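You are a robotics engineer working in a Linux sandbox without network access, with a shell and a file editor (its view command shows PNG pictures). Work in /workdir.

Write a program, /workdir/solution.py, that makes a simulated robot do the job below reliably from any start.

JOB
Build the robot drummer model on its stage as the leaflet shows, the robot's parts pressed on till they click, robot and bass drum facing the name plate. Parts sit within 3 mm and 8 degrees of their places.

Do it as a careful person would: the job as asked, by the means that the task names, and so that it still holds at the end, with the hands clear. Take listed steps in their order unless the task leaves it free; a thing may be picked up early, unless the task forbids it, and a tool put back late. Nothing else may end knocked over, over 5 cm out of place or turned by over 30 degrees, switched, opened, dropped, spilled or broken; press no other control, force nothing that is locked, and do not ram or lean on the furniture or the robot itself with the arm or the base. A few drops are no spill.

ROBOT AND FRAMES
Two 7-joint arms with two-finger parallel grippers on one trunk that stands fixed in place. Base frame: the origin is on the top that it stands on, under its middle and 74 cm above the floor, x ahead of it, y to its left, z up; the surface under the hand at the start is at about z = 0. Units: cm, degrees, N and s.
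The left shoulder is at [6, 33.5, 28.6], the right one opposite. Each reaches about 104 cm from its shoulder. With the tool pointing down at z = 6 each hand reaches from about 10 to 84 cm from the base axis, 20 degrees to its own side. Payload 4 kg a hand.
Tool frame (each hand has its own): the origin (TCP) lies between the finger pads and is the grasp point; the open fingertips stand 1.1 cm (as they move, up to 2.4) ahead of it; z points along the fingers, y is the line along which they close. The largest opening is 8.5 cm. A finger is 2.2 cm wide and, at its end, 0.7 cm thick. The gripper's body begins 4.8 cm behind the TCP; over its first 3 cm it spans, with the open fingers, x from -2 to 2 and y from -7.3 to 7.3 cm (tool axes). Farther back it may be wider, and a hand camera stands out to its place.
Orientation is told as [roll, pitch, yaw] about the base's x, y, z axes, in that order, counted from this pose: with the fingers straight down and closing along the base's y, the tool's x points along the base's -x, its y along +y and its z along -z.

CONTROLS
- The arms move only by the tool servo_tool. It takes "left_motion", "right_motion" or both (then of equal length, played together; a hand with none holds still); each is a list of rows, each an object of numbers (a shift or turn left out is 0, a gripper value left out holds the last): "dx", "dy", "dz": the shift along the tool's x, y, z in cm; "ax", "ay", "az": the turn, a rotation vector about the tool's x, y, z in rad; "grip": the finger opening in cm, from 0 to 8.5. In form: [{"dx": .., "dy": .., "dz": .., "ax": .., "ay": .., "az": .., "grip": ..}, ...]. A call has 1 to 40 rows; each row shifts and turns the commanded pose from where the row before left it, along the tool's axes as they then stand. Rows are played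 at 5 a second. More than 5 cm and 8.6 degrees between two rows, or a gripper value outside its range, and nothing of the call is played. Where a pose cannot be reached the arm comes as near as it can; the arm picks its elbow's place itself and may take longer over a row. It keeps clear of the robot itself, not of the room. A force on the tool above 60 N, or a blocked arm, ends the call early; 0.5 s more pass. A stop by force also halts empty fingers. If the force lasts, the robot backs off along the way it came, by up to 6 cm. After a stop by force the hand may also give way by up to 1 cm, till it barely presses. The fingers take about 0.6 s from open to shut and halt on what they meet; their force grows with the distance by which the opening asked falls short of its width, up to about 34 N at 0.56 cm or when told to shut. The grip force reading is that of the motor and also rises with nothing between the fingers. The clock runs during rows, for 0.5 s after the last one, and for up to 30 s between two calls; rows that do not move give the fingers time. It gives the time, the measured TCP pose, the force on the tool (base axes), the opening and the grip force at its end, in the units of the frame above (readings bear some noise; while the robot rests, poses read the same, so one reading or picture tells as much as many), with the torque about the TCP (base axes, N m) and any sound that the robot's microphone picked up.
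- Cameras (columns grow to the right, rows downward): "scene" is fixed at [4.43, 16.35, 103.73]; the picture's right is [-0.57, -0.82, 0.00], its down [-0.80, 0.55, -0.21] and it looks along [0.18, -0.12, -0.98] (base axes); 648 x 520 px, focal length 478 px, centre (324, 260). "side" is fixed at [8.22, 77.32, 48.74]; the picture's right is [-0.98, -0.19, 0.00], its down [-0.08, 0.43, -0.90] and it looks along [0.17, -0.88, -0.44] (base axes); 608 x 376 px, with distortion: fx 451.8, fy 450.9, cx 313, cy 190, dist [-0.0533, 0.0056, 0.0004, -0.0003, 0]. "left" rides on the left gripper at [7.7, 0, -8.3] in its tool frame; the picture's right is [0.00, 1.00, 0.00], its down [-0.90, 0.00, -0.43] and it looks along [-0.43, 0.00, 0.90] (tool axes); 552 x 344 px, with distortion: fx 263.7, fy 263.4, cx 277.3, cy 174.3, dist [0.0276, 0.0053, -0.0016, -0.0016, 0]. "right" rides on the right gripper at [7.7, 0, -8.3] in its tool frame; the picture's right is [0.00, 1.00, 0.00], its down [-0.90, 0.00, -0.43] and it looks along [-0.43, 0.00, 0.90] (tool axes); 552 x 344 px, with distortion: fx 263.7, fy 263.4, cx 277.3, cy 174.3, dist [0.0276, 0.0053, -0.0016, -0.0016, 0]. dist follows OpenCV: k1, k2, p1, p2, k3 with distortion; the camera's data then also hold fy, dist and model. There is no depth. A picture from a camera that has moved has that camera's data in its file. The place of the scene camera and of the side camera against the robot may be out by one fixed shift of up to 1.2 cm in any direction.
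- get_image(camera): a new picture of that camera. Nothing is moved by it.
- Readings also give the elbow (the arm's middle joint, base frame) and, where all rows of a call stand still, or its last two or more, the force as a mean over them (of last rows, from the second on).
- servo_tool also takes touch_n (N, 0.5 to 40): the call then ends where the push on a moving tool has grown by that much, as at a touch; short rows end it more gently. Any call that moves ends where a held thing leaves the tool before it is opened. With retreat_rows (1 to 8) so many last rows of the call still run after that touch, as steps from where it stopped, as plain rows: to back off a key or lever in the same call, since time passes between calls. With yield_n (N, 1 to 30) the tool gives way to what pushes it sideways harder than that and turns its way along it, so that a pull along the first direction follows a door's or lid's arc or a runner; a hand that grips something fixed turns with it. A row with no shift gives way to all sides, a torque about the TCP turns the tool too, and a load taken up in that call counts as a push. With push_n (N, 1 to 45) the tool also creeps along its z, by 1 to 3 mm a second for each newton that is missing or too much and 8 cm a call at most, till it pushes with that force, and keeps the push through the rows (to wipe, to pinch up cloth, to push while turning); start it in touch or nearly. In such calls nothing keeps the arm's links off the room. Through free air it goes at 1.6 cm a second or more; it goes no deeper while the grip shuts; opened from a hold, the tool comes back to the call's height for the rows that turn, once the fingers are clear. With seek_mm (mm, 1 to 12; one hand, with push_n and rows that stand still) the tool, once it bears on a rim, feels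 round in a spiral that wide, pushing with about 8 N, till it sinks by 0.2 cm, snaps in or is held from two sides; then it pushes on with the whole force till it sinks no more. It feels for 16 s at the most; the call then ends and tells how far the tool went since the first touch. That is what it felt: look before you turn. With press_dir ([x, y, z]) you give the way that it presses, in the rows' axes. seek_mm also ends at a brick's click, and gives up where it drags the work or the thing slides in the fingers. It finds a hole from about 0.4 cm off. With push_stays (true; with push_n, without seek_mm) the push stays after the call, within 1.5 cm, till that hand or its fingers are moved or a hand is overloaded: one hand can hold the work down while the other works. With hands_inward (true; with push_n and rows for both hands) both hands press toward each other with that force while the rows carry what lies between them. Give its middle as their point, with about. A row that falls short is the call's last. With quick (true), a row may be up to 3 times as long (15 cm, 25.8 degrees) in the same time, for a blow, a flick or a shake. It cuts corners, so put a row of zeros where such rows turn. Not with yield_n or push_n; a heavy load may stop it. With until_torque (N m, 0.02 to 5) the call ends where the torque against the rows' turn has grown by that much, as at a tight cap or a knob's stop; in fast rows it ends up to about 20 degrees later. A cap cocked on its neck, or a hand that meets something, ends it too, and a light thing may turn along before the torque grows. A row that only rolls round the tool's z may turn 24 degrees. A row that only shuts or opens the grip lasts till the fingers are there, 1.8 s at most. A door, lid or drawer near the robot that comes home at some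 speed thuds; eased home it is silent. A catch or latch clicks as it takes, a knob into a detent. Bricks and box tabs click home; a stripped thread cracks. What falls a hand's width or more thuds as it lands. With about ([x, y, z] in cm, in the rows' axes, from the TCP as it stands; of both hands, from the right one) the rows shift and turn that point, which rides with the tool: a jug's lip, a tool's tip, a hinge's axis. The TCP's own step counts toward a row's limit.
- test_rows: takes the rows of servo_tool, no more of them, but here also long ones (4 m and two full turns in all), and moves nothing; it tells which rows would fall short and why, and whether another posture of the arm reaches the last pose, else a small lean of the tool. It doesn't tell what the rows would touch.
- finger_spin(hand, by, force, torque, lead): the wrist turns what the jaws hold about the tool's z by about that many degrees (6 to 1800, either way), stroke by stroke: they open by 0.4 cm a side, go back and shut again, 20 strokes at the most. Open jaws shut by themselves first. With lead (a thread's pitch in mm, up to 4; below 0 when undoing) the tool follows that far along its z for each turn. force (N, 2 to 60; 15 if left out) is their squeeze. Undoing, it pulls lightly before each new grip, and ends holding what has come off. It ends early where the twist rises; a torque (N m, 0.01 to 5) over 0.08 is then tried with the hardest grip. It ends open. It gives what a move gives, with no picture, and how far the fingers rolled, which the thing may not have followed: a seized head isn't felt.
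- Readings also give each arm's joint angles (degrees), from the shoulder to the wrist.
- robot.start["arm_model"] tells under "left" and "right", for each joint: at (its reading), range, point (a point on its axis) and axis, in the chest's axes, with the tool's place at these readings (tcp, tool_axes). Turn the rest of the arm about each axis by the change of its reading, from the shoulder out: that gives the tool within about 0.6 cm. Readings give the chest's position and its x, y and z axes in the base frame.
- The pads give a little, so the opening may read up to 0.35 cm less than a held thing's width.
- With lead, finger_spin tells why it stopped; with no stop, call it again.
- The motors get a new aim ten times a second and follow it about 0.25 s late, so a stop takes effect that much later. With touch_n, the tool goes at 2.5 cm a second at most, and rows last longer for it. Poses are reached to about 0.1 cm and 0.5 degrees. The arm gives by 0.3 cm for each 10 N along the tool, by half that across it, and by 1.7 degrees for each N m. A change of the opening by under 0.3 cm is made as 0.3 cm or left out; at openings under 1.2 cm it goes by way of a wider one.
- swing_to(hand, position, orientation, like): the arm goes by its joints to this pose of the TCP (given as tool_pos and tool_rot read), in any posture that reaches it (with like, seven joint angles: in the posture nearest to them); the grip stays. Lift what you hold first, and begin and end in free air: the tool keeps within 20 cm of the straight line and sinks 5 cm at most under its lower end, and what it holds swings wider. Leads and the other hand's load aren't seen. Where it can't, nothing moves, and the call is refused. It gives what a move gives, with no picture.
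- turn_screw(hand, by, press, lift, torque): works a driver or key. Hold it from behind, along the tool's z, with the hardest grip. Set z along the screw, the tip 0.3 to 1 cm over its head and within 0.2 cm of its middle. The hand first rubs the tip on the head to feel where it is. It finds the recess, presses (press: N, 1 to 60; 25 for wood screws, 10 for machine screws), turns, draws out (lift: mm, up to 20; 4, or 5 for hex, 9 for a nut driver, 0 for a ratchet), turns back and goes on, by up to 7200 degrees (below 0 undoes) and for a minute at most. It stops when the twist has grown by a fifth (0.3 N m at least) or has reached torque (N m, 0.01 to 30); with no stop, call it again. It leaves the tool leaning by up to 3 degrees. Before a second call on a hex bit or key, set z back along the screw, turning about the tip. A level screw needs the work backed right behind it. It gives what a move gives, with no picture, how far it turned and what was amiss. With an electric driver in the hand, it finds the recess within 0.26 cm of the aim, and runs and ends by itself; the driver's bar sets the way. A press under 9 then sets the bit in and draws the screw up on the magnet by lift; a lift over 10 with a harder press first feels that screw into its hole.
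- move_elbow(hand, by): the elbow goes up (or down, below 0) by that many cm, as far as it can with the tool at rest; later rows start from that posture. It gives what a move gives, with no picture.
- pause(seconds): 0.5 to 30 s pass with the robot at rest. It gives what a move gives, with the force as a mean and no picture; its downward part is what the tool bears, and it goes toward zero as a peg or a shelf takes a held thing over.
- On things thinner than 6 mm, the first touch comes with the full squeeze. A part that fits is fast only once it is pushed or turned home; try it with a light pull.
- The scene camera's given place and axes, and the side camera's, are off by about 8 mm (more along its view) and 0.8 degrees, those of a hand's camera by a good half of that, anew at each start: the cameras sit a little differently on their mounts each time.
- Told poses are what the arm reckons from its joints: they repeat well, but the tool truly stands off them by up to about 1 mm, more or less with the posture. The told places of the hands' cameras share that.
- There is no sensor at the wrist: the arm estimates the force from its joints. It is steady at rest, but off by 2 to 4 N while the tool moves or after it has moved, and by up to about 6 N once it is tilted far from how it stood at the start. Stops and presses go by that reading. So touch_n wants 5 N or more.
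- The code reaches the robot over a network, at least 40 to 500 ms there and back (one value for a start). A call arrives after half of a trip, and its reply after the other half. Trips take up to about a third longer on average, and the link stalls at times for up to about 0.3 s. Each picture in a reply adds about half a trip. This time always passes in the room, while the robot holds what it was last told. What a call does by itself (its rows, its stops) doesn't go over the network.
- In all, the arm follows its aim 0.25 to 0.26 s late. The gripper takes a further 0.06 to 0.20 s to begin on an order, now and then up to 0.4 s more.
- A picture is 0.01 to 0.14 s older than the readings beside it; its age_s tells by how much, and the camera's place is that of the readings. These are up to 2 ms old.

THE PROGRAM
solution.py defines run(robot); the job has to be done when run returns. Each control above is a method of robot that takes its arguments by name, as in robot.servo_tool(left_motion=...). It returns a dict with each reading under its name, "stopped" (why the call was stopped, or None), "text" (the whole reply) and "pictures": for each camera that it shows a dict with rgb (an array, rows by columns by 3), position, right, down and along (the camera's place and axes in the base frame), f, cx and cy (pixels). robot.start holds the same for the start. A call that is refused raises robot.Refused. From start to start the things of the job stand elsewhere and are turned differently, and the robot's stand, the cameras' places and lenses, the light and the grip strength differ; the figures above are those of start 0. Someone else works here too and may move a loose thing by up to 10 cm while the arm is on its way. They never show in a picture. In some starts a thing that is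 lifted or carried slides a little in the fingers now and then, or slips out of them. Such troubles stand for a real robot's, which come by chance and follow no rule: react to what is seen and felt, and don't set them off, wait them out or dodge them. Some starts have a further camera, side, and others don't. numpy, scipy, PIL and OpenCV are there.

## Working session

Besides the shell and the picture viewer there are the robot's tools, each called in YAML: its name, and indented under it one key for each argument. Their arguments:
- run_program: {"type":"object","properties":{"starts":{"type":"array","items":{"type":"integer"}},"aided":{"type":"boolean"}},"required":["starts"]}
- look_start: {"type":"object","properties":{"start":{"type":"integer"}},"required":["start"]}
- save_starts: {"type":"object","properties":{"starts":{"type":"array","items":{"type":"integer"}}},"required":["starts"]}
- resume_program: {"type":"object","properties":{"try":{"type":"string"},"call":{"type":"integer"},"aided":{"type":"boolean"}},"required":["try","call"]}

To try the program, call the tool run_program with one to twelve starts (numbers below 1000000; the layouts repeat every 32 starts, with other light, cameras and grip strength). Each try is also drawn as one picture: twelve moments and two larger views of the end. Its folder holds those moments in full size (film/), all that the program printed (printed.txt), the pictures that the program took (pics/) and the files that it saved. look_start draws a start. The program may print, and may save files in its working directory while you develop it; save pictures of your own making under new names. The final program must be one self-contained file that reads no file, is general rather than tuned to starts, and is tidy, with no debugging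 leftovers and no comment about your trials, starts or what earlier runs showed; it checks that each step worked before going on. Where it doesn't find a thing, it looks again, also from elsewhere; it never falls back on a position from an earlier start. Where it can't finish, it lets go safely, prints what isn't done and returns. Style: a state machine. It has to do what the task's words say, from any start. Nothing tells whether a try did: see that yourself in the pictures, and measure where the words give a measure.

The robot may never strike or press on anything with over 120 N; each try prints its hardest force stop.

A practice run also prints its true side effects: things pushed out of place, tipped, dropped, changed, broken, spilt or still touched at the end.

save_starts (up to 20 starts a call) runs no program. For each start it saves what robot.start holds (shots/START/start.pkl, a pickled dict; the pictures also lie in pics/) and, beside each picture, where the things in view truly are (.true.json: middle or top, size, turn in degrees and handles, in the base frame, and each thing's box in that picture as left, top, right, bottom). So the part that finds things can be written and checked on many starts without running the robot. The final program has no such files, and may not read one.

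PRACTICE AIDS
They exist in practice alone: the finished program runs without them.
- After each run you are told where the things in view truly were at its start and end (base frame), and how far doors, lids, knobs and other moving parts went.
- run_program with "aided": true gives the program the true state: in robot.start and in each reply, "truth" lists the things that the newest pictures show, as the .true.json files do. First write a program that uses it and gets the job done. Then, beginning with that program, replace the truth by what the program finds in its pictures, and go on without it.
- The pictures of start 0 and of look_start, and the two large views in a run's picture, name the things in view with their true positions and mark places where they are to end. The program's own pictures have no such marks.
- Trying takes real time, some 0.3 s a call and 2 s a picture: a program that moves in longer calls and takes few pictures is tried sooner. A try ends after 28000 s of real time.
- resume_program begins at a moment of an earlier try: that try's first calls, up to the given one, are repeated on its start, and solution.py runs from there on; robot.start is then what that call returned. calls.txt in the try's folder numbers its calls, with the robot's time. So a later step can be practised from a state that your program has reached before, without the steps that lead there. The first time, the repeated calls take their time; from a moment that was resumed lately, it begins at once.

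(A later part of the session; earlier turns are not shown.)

```bash
cd /workdir && sed -n 520,1050p solution.py
```

```text
                                 ((0, -1.2, 3.95), Y, 4.8, 3), ((0, -2.9, 2.25), Z, 4.5, 3)], crown=5.5)
TORSO_KIND = Kind(TORSO, (BLUE,), [((0, 0, 2.9), Y, 2.85, 0), ((0, 0, 1.1), Y, 2.85, 1), ((0, 0, 0.5), X, 4, 2),
                                   ((2.2, 0, 2), Z, 4, 3), ((-2.2, 0, 2), Z, 4, 3)], crown=5.3)
ARM_KIND = Kind(ARM, (BLUE,), [((0, -2.9, 0.65), X, 1.2, 0), ((0, 0.3, 0.78), Z, 1.55, 1), ((0, 0.3, 0.78), X, 1.5, 2),
                               ((0, -2.2, 0.63), Z, 1.25, 2)], crown=1.55)
HEAD_KIND = Kind(HEAD, (BLUE,), [((0, 0, 1.3), Y, 2.65, 0), ((0, 0, 1.2), X, 3.8, 0.5)], crown=2.5)
BASS_KIND = Kind(BASS, (RED, CREAM), [((0, 0, 5.1), Y, 4, 0), ((0, 0, 3.9), X, 5.45, 2)])
STAND_KIND = Kind(STAND, (DARK,), [((0, 0, 9.65), X, 1.4, 2), ((0, 0, 5.5), X, 1.2, 0), ((0, 0, 4.8), X, 1.2, 0.7),
                                   ((0, 0, 0.6), X, 2.8, 1)], is_round=True, seen=0.16)


def kit(stage):
    """The parts in the leaflet's order."""
    legs = Part('legs', LEGS_KIND, stage, (0, 5.8, 1.6))
    torso = Part('torso', TORSO_KIND, legs, (0, 0, 4.6))
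    bass = Part('bass drum', BASS_KIND, stage, (0, -5.2, 1.6))
    large_stand = Part("large cymbal's stand", STAND_KIND, stage, (-9.8, -5.2, 1.6))
    small_stand = Part("small cymbal's stand", STAND_KIND, stage, (9.8, -5.2, 1.6))
    return [legs,
            torso,
            Part('right arm', ARM_KIND, torso, (-3.2, 0, 2.4)),
            Part('left arm', ARM_KIND, torso, (3.2, 0, 2.4)),
            Part('head', HEAD_KIND, torso, (0, 0, 4.4)),
            Part('snare drum', drum_kind(SNARE, 2.2, 3.6, 4.9, 1.5), stage, (6.6, 2.8, 1.6)),
            Part('floor tom', drum_kind(FLOOR_TOM, 2.3, 1.2, 5.2, 1.5), stage, (-6.6, 2.8, 1.6)),
            bass,
            Part('large tom', drum_kind(LARGE_TOM, 2, 1.1, 3.5, 1), bass, (-2.6, 0, 7.8)),
            Part('small tom', drum_kind(SMALL_TOM, 1.5, 1.1, 2.7, 1), bass, (2.6, 0, 7.8)),
            large_stand,
            small_stand,
            Part('large cymbal', cymbal_kind(2.9), large_stand, (0, 0, 9.8)),
            Part('small cymbal', cymbal_kind(2.1), small_stand, (0, 0, 9.8))]


# ------------------------------------------------------------------------------------------- pictures

# Per colour class: log red/green, log blue/green and log brightness against the board, and their spreads.
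PALETTE = np.array([[-0.45, -0.25, 0.0, 0.09, 0.06, 0.4],
                    [0.2, -0.25, 0.1, 0.07, 0.07, 0.3],
                    [-0.5, 0.25, 0.0, 0.2, 0.1, 0.45],
                    [0.95, -0.05, -0.3, 0.3, 0.12, 0.45],
                    [0.28, -0.9, 0.3, 0.12, 0.35, 0.45],
                    [0.04, -0.12, 0.7, 0.04, 0.05, 0.2],
                    [0.0, -0.01, 0.3, 0.05, 0.05, 0.35],
                    [0.0, 0.0, -0.7, 0.09, 0.08, 0.35]])
# How often a piece of each colour shows as each class.
SHOWS_AS = np.vstack([0.84 * np.eye(8) + 0.02, [0.14, 0.06, 0.02, 0.03, 0.02, 0.15, 0.43, 0.15],
                      [0.05, 0.02, 0.02, 0.02, 0.02, 0.25, 0.52, 0.1],
                      [0.2, 0.08, 0.04, 0.01, 0.3, 0.02, 0.03, 0.32]])
CONTRASTS = np.float32([[0.2, 1, -0.5], [0.25, -1, -0.5], [0.15, 0, 1]])


def camera_pose(data):
    rotation = Rotation.from_matrix(np.array([data['right'], data['down'], data['along']]).T)
    return pose(data['position'], rotation.as_matrix())


def tones(rgb):
    red, green, blue = np.moveaxis(np.log(np.float32(rgb) + 10), -1, 0)
    return np.stack([red - green, blue - green, np.log(np.float32(rgb).mean(-1) + 10)], -1)


class Picture:
    """A picture from a hand camera, freed of distortion, with the grippers that may hide things in it."""

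    def __init__(self, hand, data, screens):
        self.hand, self.screens = hand, screens
        self.told = camera_pose(data)
        self.focal, self.middle = data['f'], np.array([data['cx'], data['cy']])
        self.size = np.array(data['rgb'].shape[1::-1])
        lens = np.array([[data['f'], 0, data['cx']], [0, data.get('fy', data['f']), data['cy']], [0, 0, 1]])
        ideal = np.array([[data['f'], 0, data['cx']], [0, data['f'], data['cy']], [0, 0, 1]])
        distortion = np.array(data.get('dist', [0.0] * 5))
        maps = cv2.initUndistortRectifyMap(lens, distortion, None, ideal, self.size, cv2.CV_32FC1)
        self.rgb = cv2.remap(np.uint8(data['rgb']), *maps, cv2.INTER_CUBIC, borderMode=cv2.BORDER_REPLICATE)

    @property
    def camera(self):
        return self.told @ self.hand.mount

    def project(self, points, camera=None):
        """Pixels of the points, and whether they are in the picture."""
        camera = self.camera if camera is None else camera
        local = (points - camera[:3, 3]) @ camera[:3, :3]
        pixels = self.focal * local[..., :2] / np.maximum(local[..., 2:], 0.1) + self.middle
        return pixels, (local[..., 2] > 3) & ((pixels > 6) & (pixels < self.size - 7)).all(-1)

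    def classes(self):
        """The chance of each colour class at each pixel, in 255ths. The board, if in view, sets the white balance."""
        tone = tones(cv2.GaussianBlur(self.rgb, (3, 3), 0.6))
        board = tone[(np.abs(tone[..., :2] - PALETTE[GREEN, :2]) < (0.2, 0.15)).all(-1)]
        if len(board) > 8000:
            self.hand.tint = np.median(board[:, :2], 0) - PALETTE[GREEN, :2]
        tone -= np.float32([*self.hand.tint, np.median((board if len(board) > 3000 else tone)[..., 2])])
        misfit = np.stack([((tone - row[:3]) ** 2) @ row[3:] ** -2 for row in np.float32(PALETTE)], -1)
        odds = (1 + misfit / 6) ** -4.5 / np.float32(PALETTE[:, 3:].prod(1))
        return np.uint8(255 * odds / odds.sum(-1, keepdims=True) + 0.5)

    def edges(self):
        """The strength of the edge at each pixel, as a complex number at twice the angle of the edge."""
        channels = np.float32(self.rgb) @ CONTRASTS
        across, down = (ndimage.gaussian_filter(channels, (1, 1, 0), order=order) for order in ((0, 1, 0), (1, 0, 0)))
        power = np.sum(across ** 2 + down ** 2, -1)
        edges = np.stack([down ** 2 - across ** 2, -2 * across * down], -1).sum(-2) / (power + 5)[..., None]
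        return (cv2.GaussianBlur(edges, None, 1.2) - 0.7 * cv2.GaussianBlur(edges, None, 8)).view(np.complex64).ravel()


def blocked(origin, points, solids, margin=0.1):
    """Which of the points are hidden from the origin by any of the solids (shape, pose)."""
    hidden = np.zeros(len(points), bool)
    reach, rays = length(points - origin), unit(points - origin)
    for shape, frame in solids:
        towards = carry(frame, shape.centre[None])[0] - origin
        along = rays @ towards
        near = ~hidden & (towards @ towards - along ** 2 < shape.radius ** 2) & (along - shape.radius < reach)
        if near.any():
            hits = shape.hits(carry(inverse(frame), origin[None]), rays[near] @ frame[:3, :3], margin).min(0)
            hidden[near] = hits < reach[near] - 0.3 - 3 * margin
    return hidden


def outline(picture, camera, shape, frame, solids):
    """Points on the visible edges of a shape: places, outward normals, their pieces and the colours beside them."""
    points, normals, owners, outside = shape.contour(carry(inverse(frame), camera[None, :3, 3])[0])
    points, normals = carry(frame, points), normals @ frame[:3, :3].T
    keep = picture.project(points, camera)[1]
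    keep[keep] = ~blocked(camera[:3, 3], points[keep], solids)
    return points[keep], normals[keep], owners[keep], outside[keep]


def find_edges(picture, pixels, normals, inside, outside, reach):
    """Searches along each normal for the edge between the two colours: offsets in pixels, and their weights."""
    steps = np.arange(-reach - 3, reach + 6.1, 0.5)
    grid = np.float32(pixels[:, None] + steps[:, None] * normals[:, None])
    profile = cv2.remap(np.float32(picture.rgb), grid, None, cv2.INTER_CUBIC, borderMode=cv2.BORDER_REPLICATE)
    slope = length(ndimage.gaussian_filter1d(profile @ CONTRASTS, 1.3, axis=1, order=1)) * 2
    column, row = np.clip(np.int32(grid + 0.5), 0, picture.size - 1).transpose(2, 0, 1)
    inner = SHOWS_AS[inside]
    outer = np.where(outside[:, None] < 0, (1 - inner) / 7, SHOWS_AS[outside])
    belongs = np.einsum('isk,ik->is', picture.classes[row, column] / 255, inner / (inner + outer))
    fall = ndimage.correlate1d(belongs, np.array([1, 1, 2, 2, 1, 0, -1, -2, -2, -1, -1]) / 7, axis=1)
    beyond = ndimage.maximum_filter1d(belongs, 8, axis=1)[:, np.minimum(np.arange(len(steps)) + 9, len(steps) - 1)]
    fall *= 1 - beyond * (outside < 0)[:, None]
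    peak = (slope >= np.roll(slope, 1, 1)) & (slope > np.roll(slope, -1, 1)) & (np.abs(steps) <= reach)
    merit = peak * slope / (slope + 6) * np.maximum(0.12 + fall, 0.01)
    best = np.clip((merit / (1 + (steps / reach) ** 2)).argmax(1), 1, len(steps) - 2)
    each = np.arange(len(best))
    before, at, after = (slope[each, best + k] for k in (-1, 0, 1))
    offsets = steps[best] + 0.25 * np.clip((before - after) / (before - 2 * at + after - 1e-6), -1, 1)
    return offsets, np.minimum(merit[each, best] * 2.5, 1)


class Guess:
    """A frame that the pictures are to settle, with how far (cm, degrees) it may be from its likeliest pose."""

    def __init__(self, likeliest, shifts, turns, parent=None, start=None):
        self.parent = parent
        self.first = inverse(parent.pose) @ likeliest if parent else likeliest
        self.spread = np.r_[np.ones(3) * shifts, np.ones(3) * np.radians(turns)]
        self.change = EYE if start is None else inverse(likeliest) @ start

    @property
    def pose(self):
        return (self.parent.pose if self.parent else EYE) @ self.first @ self.change


def settle(models, pictures, solids, reaches=(6, 4, 3, 2), mounts=None):
    """Moves the guesses till the edges of the models (shape, guess, offset) lie on those in the pictures.

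    Each picture's camera may give a little, the last one least; so may the mounts, given a guess for each hand.
    Returns, for each model and picture, the share of edge points that were found and their number.
    """
    wobbles = [Guess(EYE, 0.04 if picture is pictures[-1] else 0.08, 0.12) for picture in pictures]
    guesses = [guess for _, guess, _ in models] + wobbles + list((mounts or {}).values())
    columns = {guess: slice(6 * i, 6 * i + 6) for i, guess in enumerate(guesses)}
    firmness = np.concatenate([guess.spread for guess in guesses]) ** -2.0
    found, counts = np.zeros((2, len(models), len(pictures)))

    def lever(frame, points, pulls):
        pulls = pulls @ frame[:3, :3]
        return np.c_[pulls, np.cross(carry(inverse(frame), points), pulls)]

    for reach in reaches:
        rows, gaps, weights = [np.zeros((0, len(firmness)))], [[]], [[]]
        placed = [(shape, guess.pose @ offset) for shape, guess, offset in models]
        for (m, (shape, guess, _)), (p, picture) in itertools.product(enumerate(models), enumerate(pictures)):
            camera = picture.camera @ (mounts[picture.hand].pose if mounts else EYE) @ wobbles[p].pose
            others = [*solids, *picture.screens, *placed[:m], *placed[m + 1:]]
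            points, normals, owners, outside = outline(picture, camera, *placed[m], others)
            found[m, p], counts[m, p] = 0, len(points)
            if not len(points):
                continue
            flat = (normals @ camera[:3, :3])[:, :2]
            pixels = picture.project(points, camera)[0]
            offsets, weight = find_edges(picture, pixels, unit(flat), shape.colours[owners], outside, reach)
            pulls = normals * (picture.focal / ((points - camera[:3, 3]) @ camera[:3, 2]) / length(flat))[:, None]
            row = np.zeros((len(points), len(firmness)))
            for moved in filter(None, (guess, guess.parent)):
                row[:, columns[moved]] = lever(moved.pose, points, pulls)
            for moved in filter(None, (wobbles[p], mounts and mounts[picture.hand])):
                row[:, columns[moved]] = -lever(camera, points, pulls)
            rows.append(row), gaps.append(offsets), weights.append(weight)
            found[m, p] = np.mean(weight * (np.abs(offsets) < 1.2))
        rows, gaps, weights = np.vstack(rows), np.concatenate(gaps), np.concatenate(weights)
        changes = np.concatenate([to_motion(guess.change) for guess in guesses])
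        step, scale = np.zeros(len(firmness)), reach
        for _ in range(4):
            weighted = rows.T * weights / (1 + ((gaps - rows @ step) / scale) ** 2)
            step = np.linalg.solve(weighted @ rows + np.diag(firmness), weighted @ gaps - firmness * changes)
            scale = max(scale / 2, reach / 4)
        for guess, span in columns.items():
            guess.change = guess.change @ from_motion(step[span])
    return found, counts


def share(found, counts):
    """The share of all the edge points that were found; it is low where there were few to look for."""
    return np.sum(found * counts) / (np.sum(counts) + 30)


# --------------------------------------------------------------------------------------------- search


class Sight:
    """A picture set against the known solids: how far it sees, and how much each pixel speaks for each colour."""

    def __init__(self, picture, solids):
        self.picture, camera, size = picture, picture.camera, tuple(picture.size)
        self.eye = camera[:3, 3]
        self.lens = np.c_[np.diag([picture.focal] * 2 + [0])[:, :2], (*picture.middle + 0.5, 1)] @ inverse(camera)[:3]
        coarse = cv2.resize(picture.classes, None, fx=0.25, fy=0.25, interpolation=cv2.INTER_AREA)
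        rows, columns = np.mgrid[:coarse.shape[0], :coarse.shape[1]] * 4 + 1.5
        slopes = (np.c_[columns.ravel(), rows.ravel()] - picture.middle) / picture.focal
        rays = np.c_[slopes, np.ones(rows.size)] @ camera[:3, :3].T
        depth, known = np.full(len(rays), 500.0), np.zeros((len(rays), 8))
        for shape, frame in (*picture.screens, *solids):
            towards = carry(frame, shape.centre[None])[0] - self.eye
            near = np.flatnonzero(length(np.cross(rays, towards)) < (shape.radius + 0.2) * length(rays))
            hits = shape.hits(carry(inverse(frame), self.eye[None]), rays[near] @ frame[:3, :3])
            nearest = hits.min(0) < depth[near]
            depth[near[nearest]] = hits.min(0)[nearest]
            known[near[nearest]] = SHOWS_AS[shape.colours[hits.argmin(0)[nearest]]]
        ground = ndimage.gaussian_filter(np.float32(coarse), (10, 10, 0))
        ground[..., [BLUE, RED, YELLOW]] = 0
        ground = 0.84 * ground / (ground.sum(-1, keepdims=True) + 1) + 0.02
        ground = np.maximum(ground, ndimage.maximum_filter(known.reshape(ground.shape), (3, 3, 1)))
        classes = np.float32(picture.classes)
        usual = np.einsum('ijk,ijk->ij', classes, cv2.resize(np.float32(ground), size))
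        odds = classes @ np.float32(SHOWS_AS.T) / usual[..., None]
        self.evidence = np.int8(30 * np.log(odds)).reshape(-1, len(SHOWS_AS))
        depth = ndimage.minimum_filter(depth.reshape(rows.shape), 2)
        self.depth = np.float16(cv2.resize(depth, size, interpolation=cv2.INTER_NEAREST)).ravel()

    def spots(self, frames, points):
        """Where each point at each pose falls in the picture, the index of its pixel, and whether it is in sight."""
        width, height = self.picture.size.tolist()
        lenses = np.float32(self.lens @ frames)
        u, v, depth = np.moveaxis(lenses[..., :3] @ np.swapaxes(np.float32(points), -1, -2) + lenses[..., 3:], -2, 0)
        u, v = u / np.maximum(depth, 1), v / np.maximum(depth, 1)
        seen = (depth > 3) & (u > 0) & (u < width) & (v > 0) & (v < height)
        pixels = (np.int32(v) * width + np.int32(u)) * seen
        return (u, v), pixels, seen & (depth < self.depth[pixels] + np.float32(0.6))

    def lookup(self, frames, points):
        return self.spots(frames, points)[1:]


def likeness(shape, frames, sights, count=260):
    """The evidence of colours and edges for the shape at each pose, judged from so many points."""
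    points, colours = shape.skin[0][:count], shape.colours[shape.skin[2][:count]]
    strokes, lengths = shape.sketches
    strokes = strokes[:, :12 + count // 7]
    total = np.zeros(len(frames))
    for sight in sights:
        towards = np.einsum('ij,ijk->ik', sight.eye - frames[:, :3, 3], frames[:, :3, :3]) - shape.centre
        lines, nearness = (towards @ SIGHT_LINES.T).argmax(1), 20 / np.maximum(length(towards), 12)
        pixels, seen = sight.lookup(frames, points)
        evidence = shape.exposure[lines, :count] * seen * sight.evidence[pixels, colours]
        total += nearness ** 2 * 260 / 30 * evidence.mean(1)
        (u, v), pixels, seen = sight.spots(frames, strokes[lines].reshape(len(frames), -1, 3))
        slant = (u[:, 1::2] - u[:, ::2] - 1j * (v[:, 1::2] - v[:, ::2])) ** 2
        agreement = (sight.picture.edges[pixels[:, ::2]] * slant).real / (np.abs(slant) + 1e-6)
        total += nearness * lengths[lines] * ((agreement - 0.05) * seen[:, ::2]).mean(1)
    return total


def facing(sights, point):
    """The nearest few of the sights that show a point."""
    showing = [sight for sight in sights if sight.lookup(EYE, point[None])[1][0]]
    return sorted(showing, key=lambda sight: length(sight.eye - point))[:7]


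def climb(score, frames, pivot, shifts, turns, random, rounds=5, tries=16):
    """Improves each pose by ever smaller random moves about a pivot in its frame. Returns them, the best first."""
    spread = np.r_[np.ones(3) * shifts, np.ones(3) * np.radians(turns)]
    for shrink in 0.72 ** np.arange(rounds):
        moves = random.normal(size=(len(frames), tries, 6)) * shrink * spread
        moves *= random.random(moves.shape) < 0.6
        moves[:, 0] = 0
        trials = frames[:, None] @ pose(pivot) @ from_motion(moves) @ pose(-np.array(pivot))
        scores = score(trials.reshape(-1, 4, 4)).reshape(len(frames), tries)
        frames, scores = trials[np.arange(len(frames)), scores.argmax(1)], scores.max(1)
    return frames[np.argsort(-scores)], -np.sort(-scores)


def find_sheet(sights, colours, x, y, plane, starts, random):
    """Slides a rectangle of these colours, given in a plane of its frame, to where the pictures show it.

    Returns its pose and how well the colours inside and just outside it agree, from -1 to 1.
    """
    grid = random.uniform((x[0] - 3, y[0] - 3, 0), (x[1] + 3, y[1] + 3, 0), (700, 3))
    signs = np.where((grid[:, 0] > x[0]) & (grid[:, 0] < x[1]) & (grid[:, 1] > y[0]) & (grid[:, 1] < y[1]), 1, -1)
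    points = carry(plane, grid)
    shares = [sight.picture.classes[..., colours].sum(-1, dtype=np.int16).ravel() for sight in sights]

    def score(frames):
        total = views = 0
        for sight, share in zip(sights, shares):
            pixels, seen = sight.lookup(frames, points)
            total = total + (share[pixels] / np.float32(128) - 1) * seen
            views = views + seen
        return total / (views + 0.3) @ signs / len(signs)

    starts = starts[np.argsort(-score(starts))[:5]]
    frames, scores = climb(score, starts, (0, 0, 0), (2.5, 2.5, 0), (0, 0, 6), random, rounds=9)
    return frames[0], scores[0]


def blobs(sights, keys, solids):
    """For each key, a tuple of colours: the places that show those colours from all sides, the surest first."""
    grid = np.moveaxis(np.mgrid[-5:64:0.6, -54:54:0.6, 0.5:10:0.6], 0, -1)
    points = grid.reshape(-1, 3)
    total, views = np.zeros((len(keys), len(points)), np.float32), np.zeros(len(points), np.float32)
    for sight in sights:
        pixels, seen = sight.lookup(EYE, points)
        views += seen
        for row, key in zip(total, keys):
            row += sight.evidence[:, key].max(1)[pixels] * seen
    found = {}
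    for row, key in zip(total / 30 / (views + 1), keys):
        hot = np.flatnonzero((row > 0.7) & (views > 1))
        for shape, frame in solids:
            hot = hot[shape.distance(carry(inverse(frame), points[hot])) > 0.35]
        solid = np.zeros_like(row)
        solid[hot] = row[hot]
        hot = hot[np.argsort(-(ndimage.uniform_filter(solid.reshape(grid.shape[:3]), 3).ravel() + solid)[hot])]
        found[key] = apart(points[hot], 16)
    return found


def apart(points, count):
    """The first few of the points that are not over one another."""
    kept = []
    while len(points) and len(kept) < count:
        kept.append(points[0])
        points = points[length(points[:, :2] - points[0, :2]) > 3]
    return kept


# ----------------------------------------------------------------------------------------------- arms

TOOL_DOWN = np.diag([-1.0, 1.0, -1.0])
JOINT_SIGNS = {'left': (-1, 1, 1, 1, 1, 1, 1), 'right': (1, 1, -1, 1, -1, 1, -1)}
JOINT_AXES = np.array([Z, Y, Z, Y, Z, Y, Z])
JOINT_LOW = np.array([-120, -45, -90, 25, -150, 14, -164])
JOINT_HIGH = np.array([120, 110, 90, 141, 150, 111, 164])
LINK_RADIUS = 4.8
WIDE, NARROW = 1.7, 0.85  # the room that paths leave: as a rule, and where they are taken slowly
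BACK = shift(z=-5.5)  # from where the fingers close to where they wait
LIFT = shift(z=3.5)


def cheapest(costs, count):
    """The indices of the lowest few costs that are finite."""
    order = np.argsort(costs)[:count]
    return order[np.isfinite(costs[order])]


def directions(bearings):
    """Unit vectors for rows that begin with an azimuth and an elevation."""
    return (turn(Z, bearings[:, 0]) @ turn(Y, -bearings[:, 1]))[:, :3, 0]


def leading(flags):
    """How many of the flags are set before the first that is not."""
    return np.logical_and.accumulate(flags).sum()


def glide(start, end, step=3.5, sweep=0.14):
    """Poses along the straight line to the end, at most so many cm and radians apart."""
    motion = to_motion(inverse(start) @ end)
    rows = int(max(length(motion[:3]) / step, length(motion[3:]) / sweep)) + 1
    return start @ from_motion(np.arange(1, rows + 1)[:, None] / rows * motion)


class Hand:
    """One arm: its geometry, its readings and its moves."""

    def __init__(self, cell, name):
        self.cell, self.name = cell, name
        model = cell.robot.start['arm_model'][name]
        points = np.array([*model['point'], model['tcp']]) + cell.robot.start['chest position']
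        self.shoulder = np.array([*points[0, :2], points[1, 2]])
        self.upper_arm, self.forearm, self.wrist = length(points[[3, 5, 7]] - points[[1, 3, 5]])
        self.side = np.sign(self.shoulder[1])
        self.aim = self.tool
        self.camera = inverse(self.tool) @ camera_pose(cell.robot.start['pictures'][name])
        self.mount = EYE
        self.tint = np.zeros(2)
        self.load = None
        self.first_hold = EYE

    def read(self, key):
        return np.array(self.cell.reading[f'{self.name}_{key}'], float)

    @property
    def tool(self):
        rotation = Rotation.from_euler('xyz', self.read('tool_rot'), True)
        return pose(self.read('tool_pos'), rotation.as_matrix() @ TOOL_DOWN)

    @property
    def width(self):
        return float(self.read('width'))

    @property
    def joints(self):
        return self.read('joint angles') * JOINT_SIGNS[self.name]

    @property
    def hold(self):
        """The pose of the load in the tool's frame."""
        return inverse(self.tool) @ self.load.pose

    @property
    def other(self):
        return next(hand for hand in self.cell.hands if hand is not self)

    @property
    def arm(self):
        """The shape of the arm as it stands."""
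        joints = (self.shoulder, self.read('elbow'), *carry(self.tool, -np.outer((self.wrist, 15), Z)))
        return Shape(*(rod(GREY, a, b, LINK_RADIUS) for a, b in zip(joints, joints[1:])))

    def posture(self, tools):
        """Joint angles with the elbow up, and the elbow's place, for a stack of tool poses."""
        reach = tools[:, :3, 3] - self.wrist * tools[:, :3, 2] - self.shoulder
        span = length(reach)
        a, b = self.upper_arm, self.forearm
        heading = np.arctan2(reach[:, 1], reach[:, 0])
        lift = np.arccos(reach[:, 2] / span) - np.arccos(np.clip((a * a + span ** 2 - b * b) / (2 * a * span), -1, 1))
        bend = np.arccos(np.clip((span ** 2 - a * a - b * b) / (2 * a * b), -1, 1))
        plane = spin(heading[:, None] * Z)
        m = np.swapaxes(plane @ spin((lift + bend)[:, None] * Y), 1, 2) @ tools[:, :3, :3] * (-1, -1, 1)
        joints = np.c_[heading, lift, 0 * lift, bend, np.arctan2(m[:, 1, 2], m[:, 0, 2]),
                       np.arccos(np.clip(m[:, 2, 2], -1, 1)), np.arctan2(m[:, 2, 1], -m[:, 2, 0])]
        return np.degrees(joints), self.shoulder + a * (plane @ spin(lift[:, None] * Y))[:, :, 2]

    def chain(self, joints):
        """The frames that follow each of the seven joints at these angles, and then the tool's."""
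        frames = [pose(self.shoulder)]
        for axis, angles, reach in zip(JOINT_AXES, joints.T, (0, 0, self.upper_arm, 0, self.forearm, 0, self.wrist)):
            frames.append(frames[-1] @ turn(axis, angles) @ shift(z=reach))
        return np.array([*frames[1:], frames[-1] @ turn(Z, 180)])

    def rows(self, start, end, pace):
        """Joint angles, one row apart at this share of the full pace, from one posture to another."""
        tools = self.chain(np.linspace(start, end, 9))[-1]
        steps = to_motion(inverse(tools[:-1]) @ tools[1:])
        count = int(8 * max(length(steps[:, :3]).max() / 3.4, length(steps[:, 3:]).max() / 0.135) / pace) + 1
        return np.linspace(start, end, count + 1)[1:]

    def forecast(self, path):
        """The joint angles that the arm really takes along a path, which it follows with the least turning."""
        joints, course = self.joints, []
        for goal in np.repeat(path, 2, 0):
            frames = self.chain(joints)
            tool, lines = frames[7], np.einsum('ijk,ik->ij', frames[:7, :3, :3], JOINT_AXES)
            levers = np.c_[np.cross(lines, tool[:3, 3] - frames[:7, :3, 3]) @ tool[:3, :3], lines @ tool[:3, :3]]
            joints = joints + np.degrees(to_motion(inverse(tool) @ goal) @ np.linalg.pinv(levers))
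            course.append(joints)
        return np.array(course[1::2])

    def leeway(self, tools):
        """Degrees that are left to the nearest joint limit; below zero where a pose is out of reach."""
        joints = self.posture(tools)[0]
        return np.minimum(joints - JOINT_LOW, JOINT_HIGH - joints).min(1)

    def effort(self, tools):
        """Roughly how many seconds it takes to get to each pose."""
        joints = self.posture(np.concatenate([self.aim[None], tools]))[0]
        return np.abs(joints[1:] - joints[0]).max(1) / 40 + length(tools[:, :3, 3] - self.aim[:3, 3]) / 20

    def links(self, tools, sag=0):
        """Centres of the balls that stand for the arm's links, with the elbow this far off its planned place."""
        elbows = self.posture(tools)[1] + sag
        wrists, flanges = (tools[:, :3, 3] - back * tools[:, :3, 2] for back in (self.wrist, 18))
        lines = (((self.shoulder + elbows) / 2, elbows, 5), (elbows, wrists, 7), (wrists, flanges, 3))
        return np.concatenate([np.linspace(a, b, count, axis=1) for a, b, count in lines], 1)

    def take(self, part):
        self.load = part
        self.first_hold = self.hold

    def model(self, frame):
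        """The load as it is to be fitted from this pose: it can slide and swing between the pads, not across them."""
        guess = Guess(self.tool, (0.4, 0.1, 0.4), (1.2, 8, 1.2), start=frame @ inverse(self.first_hold))
        return self.load.shape, guess, self.first_hold

    def picture(self):
        data = self.cell.robot.get_image(camera=self.name)['pictures'][self.name]
        grippers = [(gripper(hand.width), hand.tool) for hand in self.cell.hands]
        return Picture(self, data, [*grippers, (self.other.arm, EYE)])

    def servo(self, path, grip=None, still=0, **options):
        """Plays the poses as rows and keeps track of the commanded pose. Returns why it stopped, if it did."""
        path = np.array([self.aim, *path])
        motions = to_motion(inverse(path[:-1]) @ path[1:]).tolist() if len(path) > 1 else []
        rows = [dict(zip(('dx', 'dy', 'dz', 'ax', 'ay', 'az'), motion)) for motion in motions]
        rows += [{} for _ in range(still)]
        if grip is not None:
            rows[0]['grip'] = float(np.clip(grip, 0, OPEN))
        stopped = self.cell.call('servo_tool', **{f'{self.name}_motion': rows}, **options)
        astray = to_motion(inverse(path[-1]) @ self.tool)
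        lost_track = stopped or 'push_n' in options or length(astray[:3]) > 0.17 or length(astray[3:]) > 0.015
        self.aim = self.tool if lost_track else path[-1]
        return stopped

    def grip(self, width):
        self.servo([], grip=width, still=1)
```

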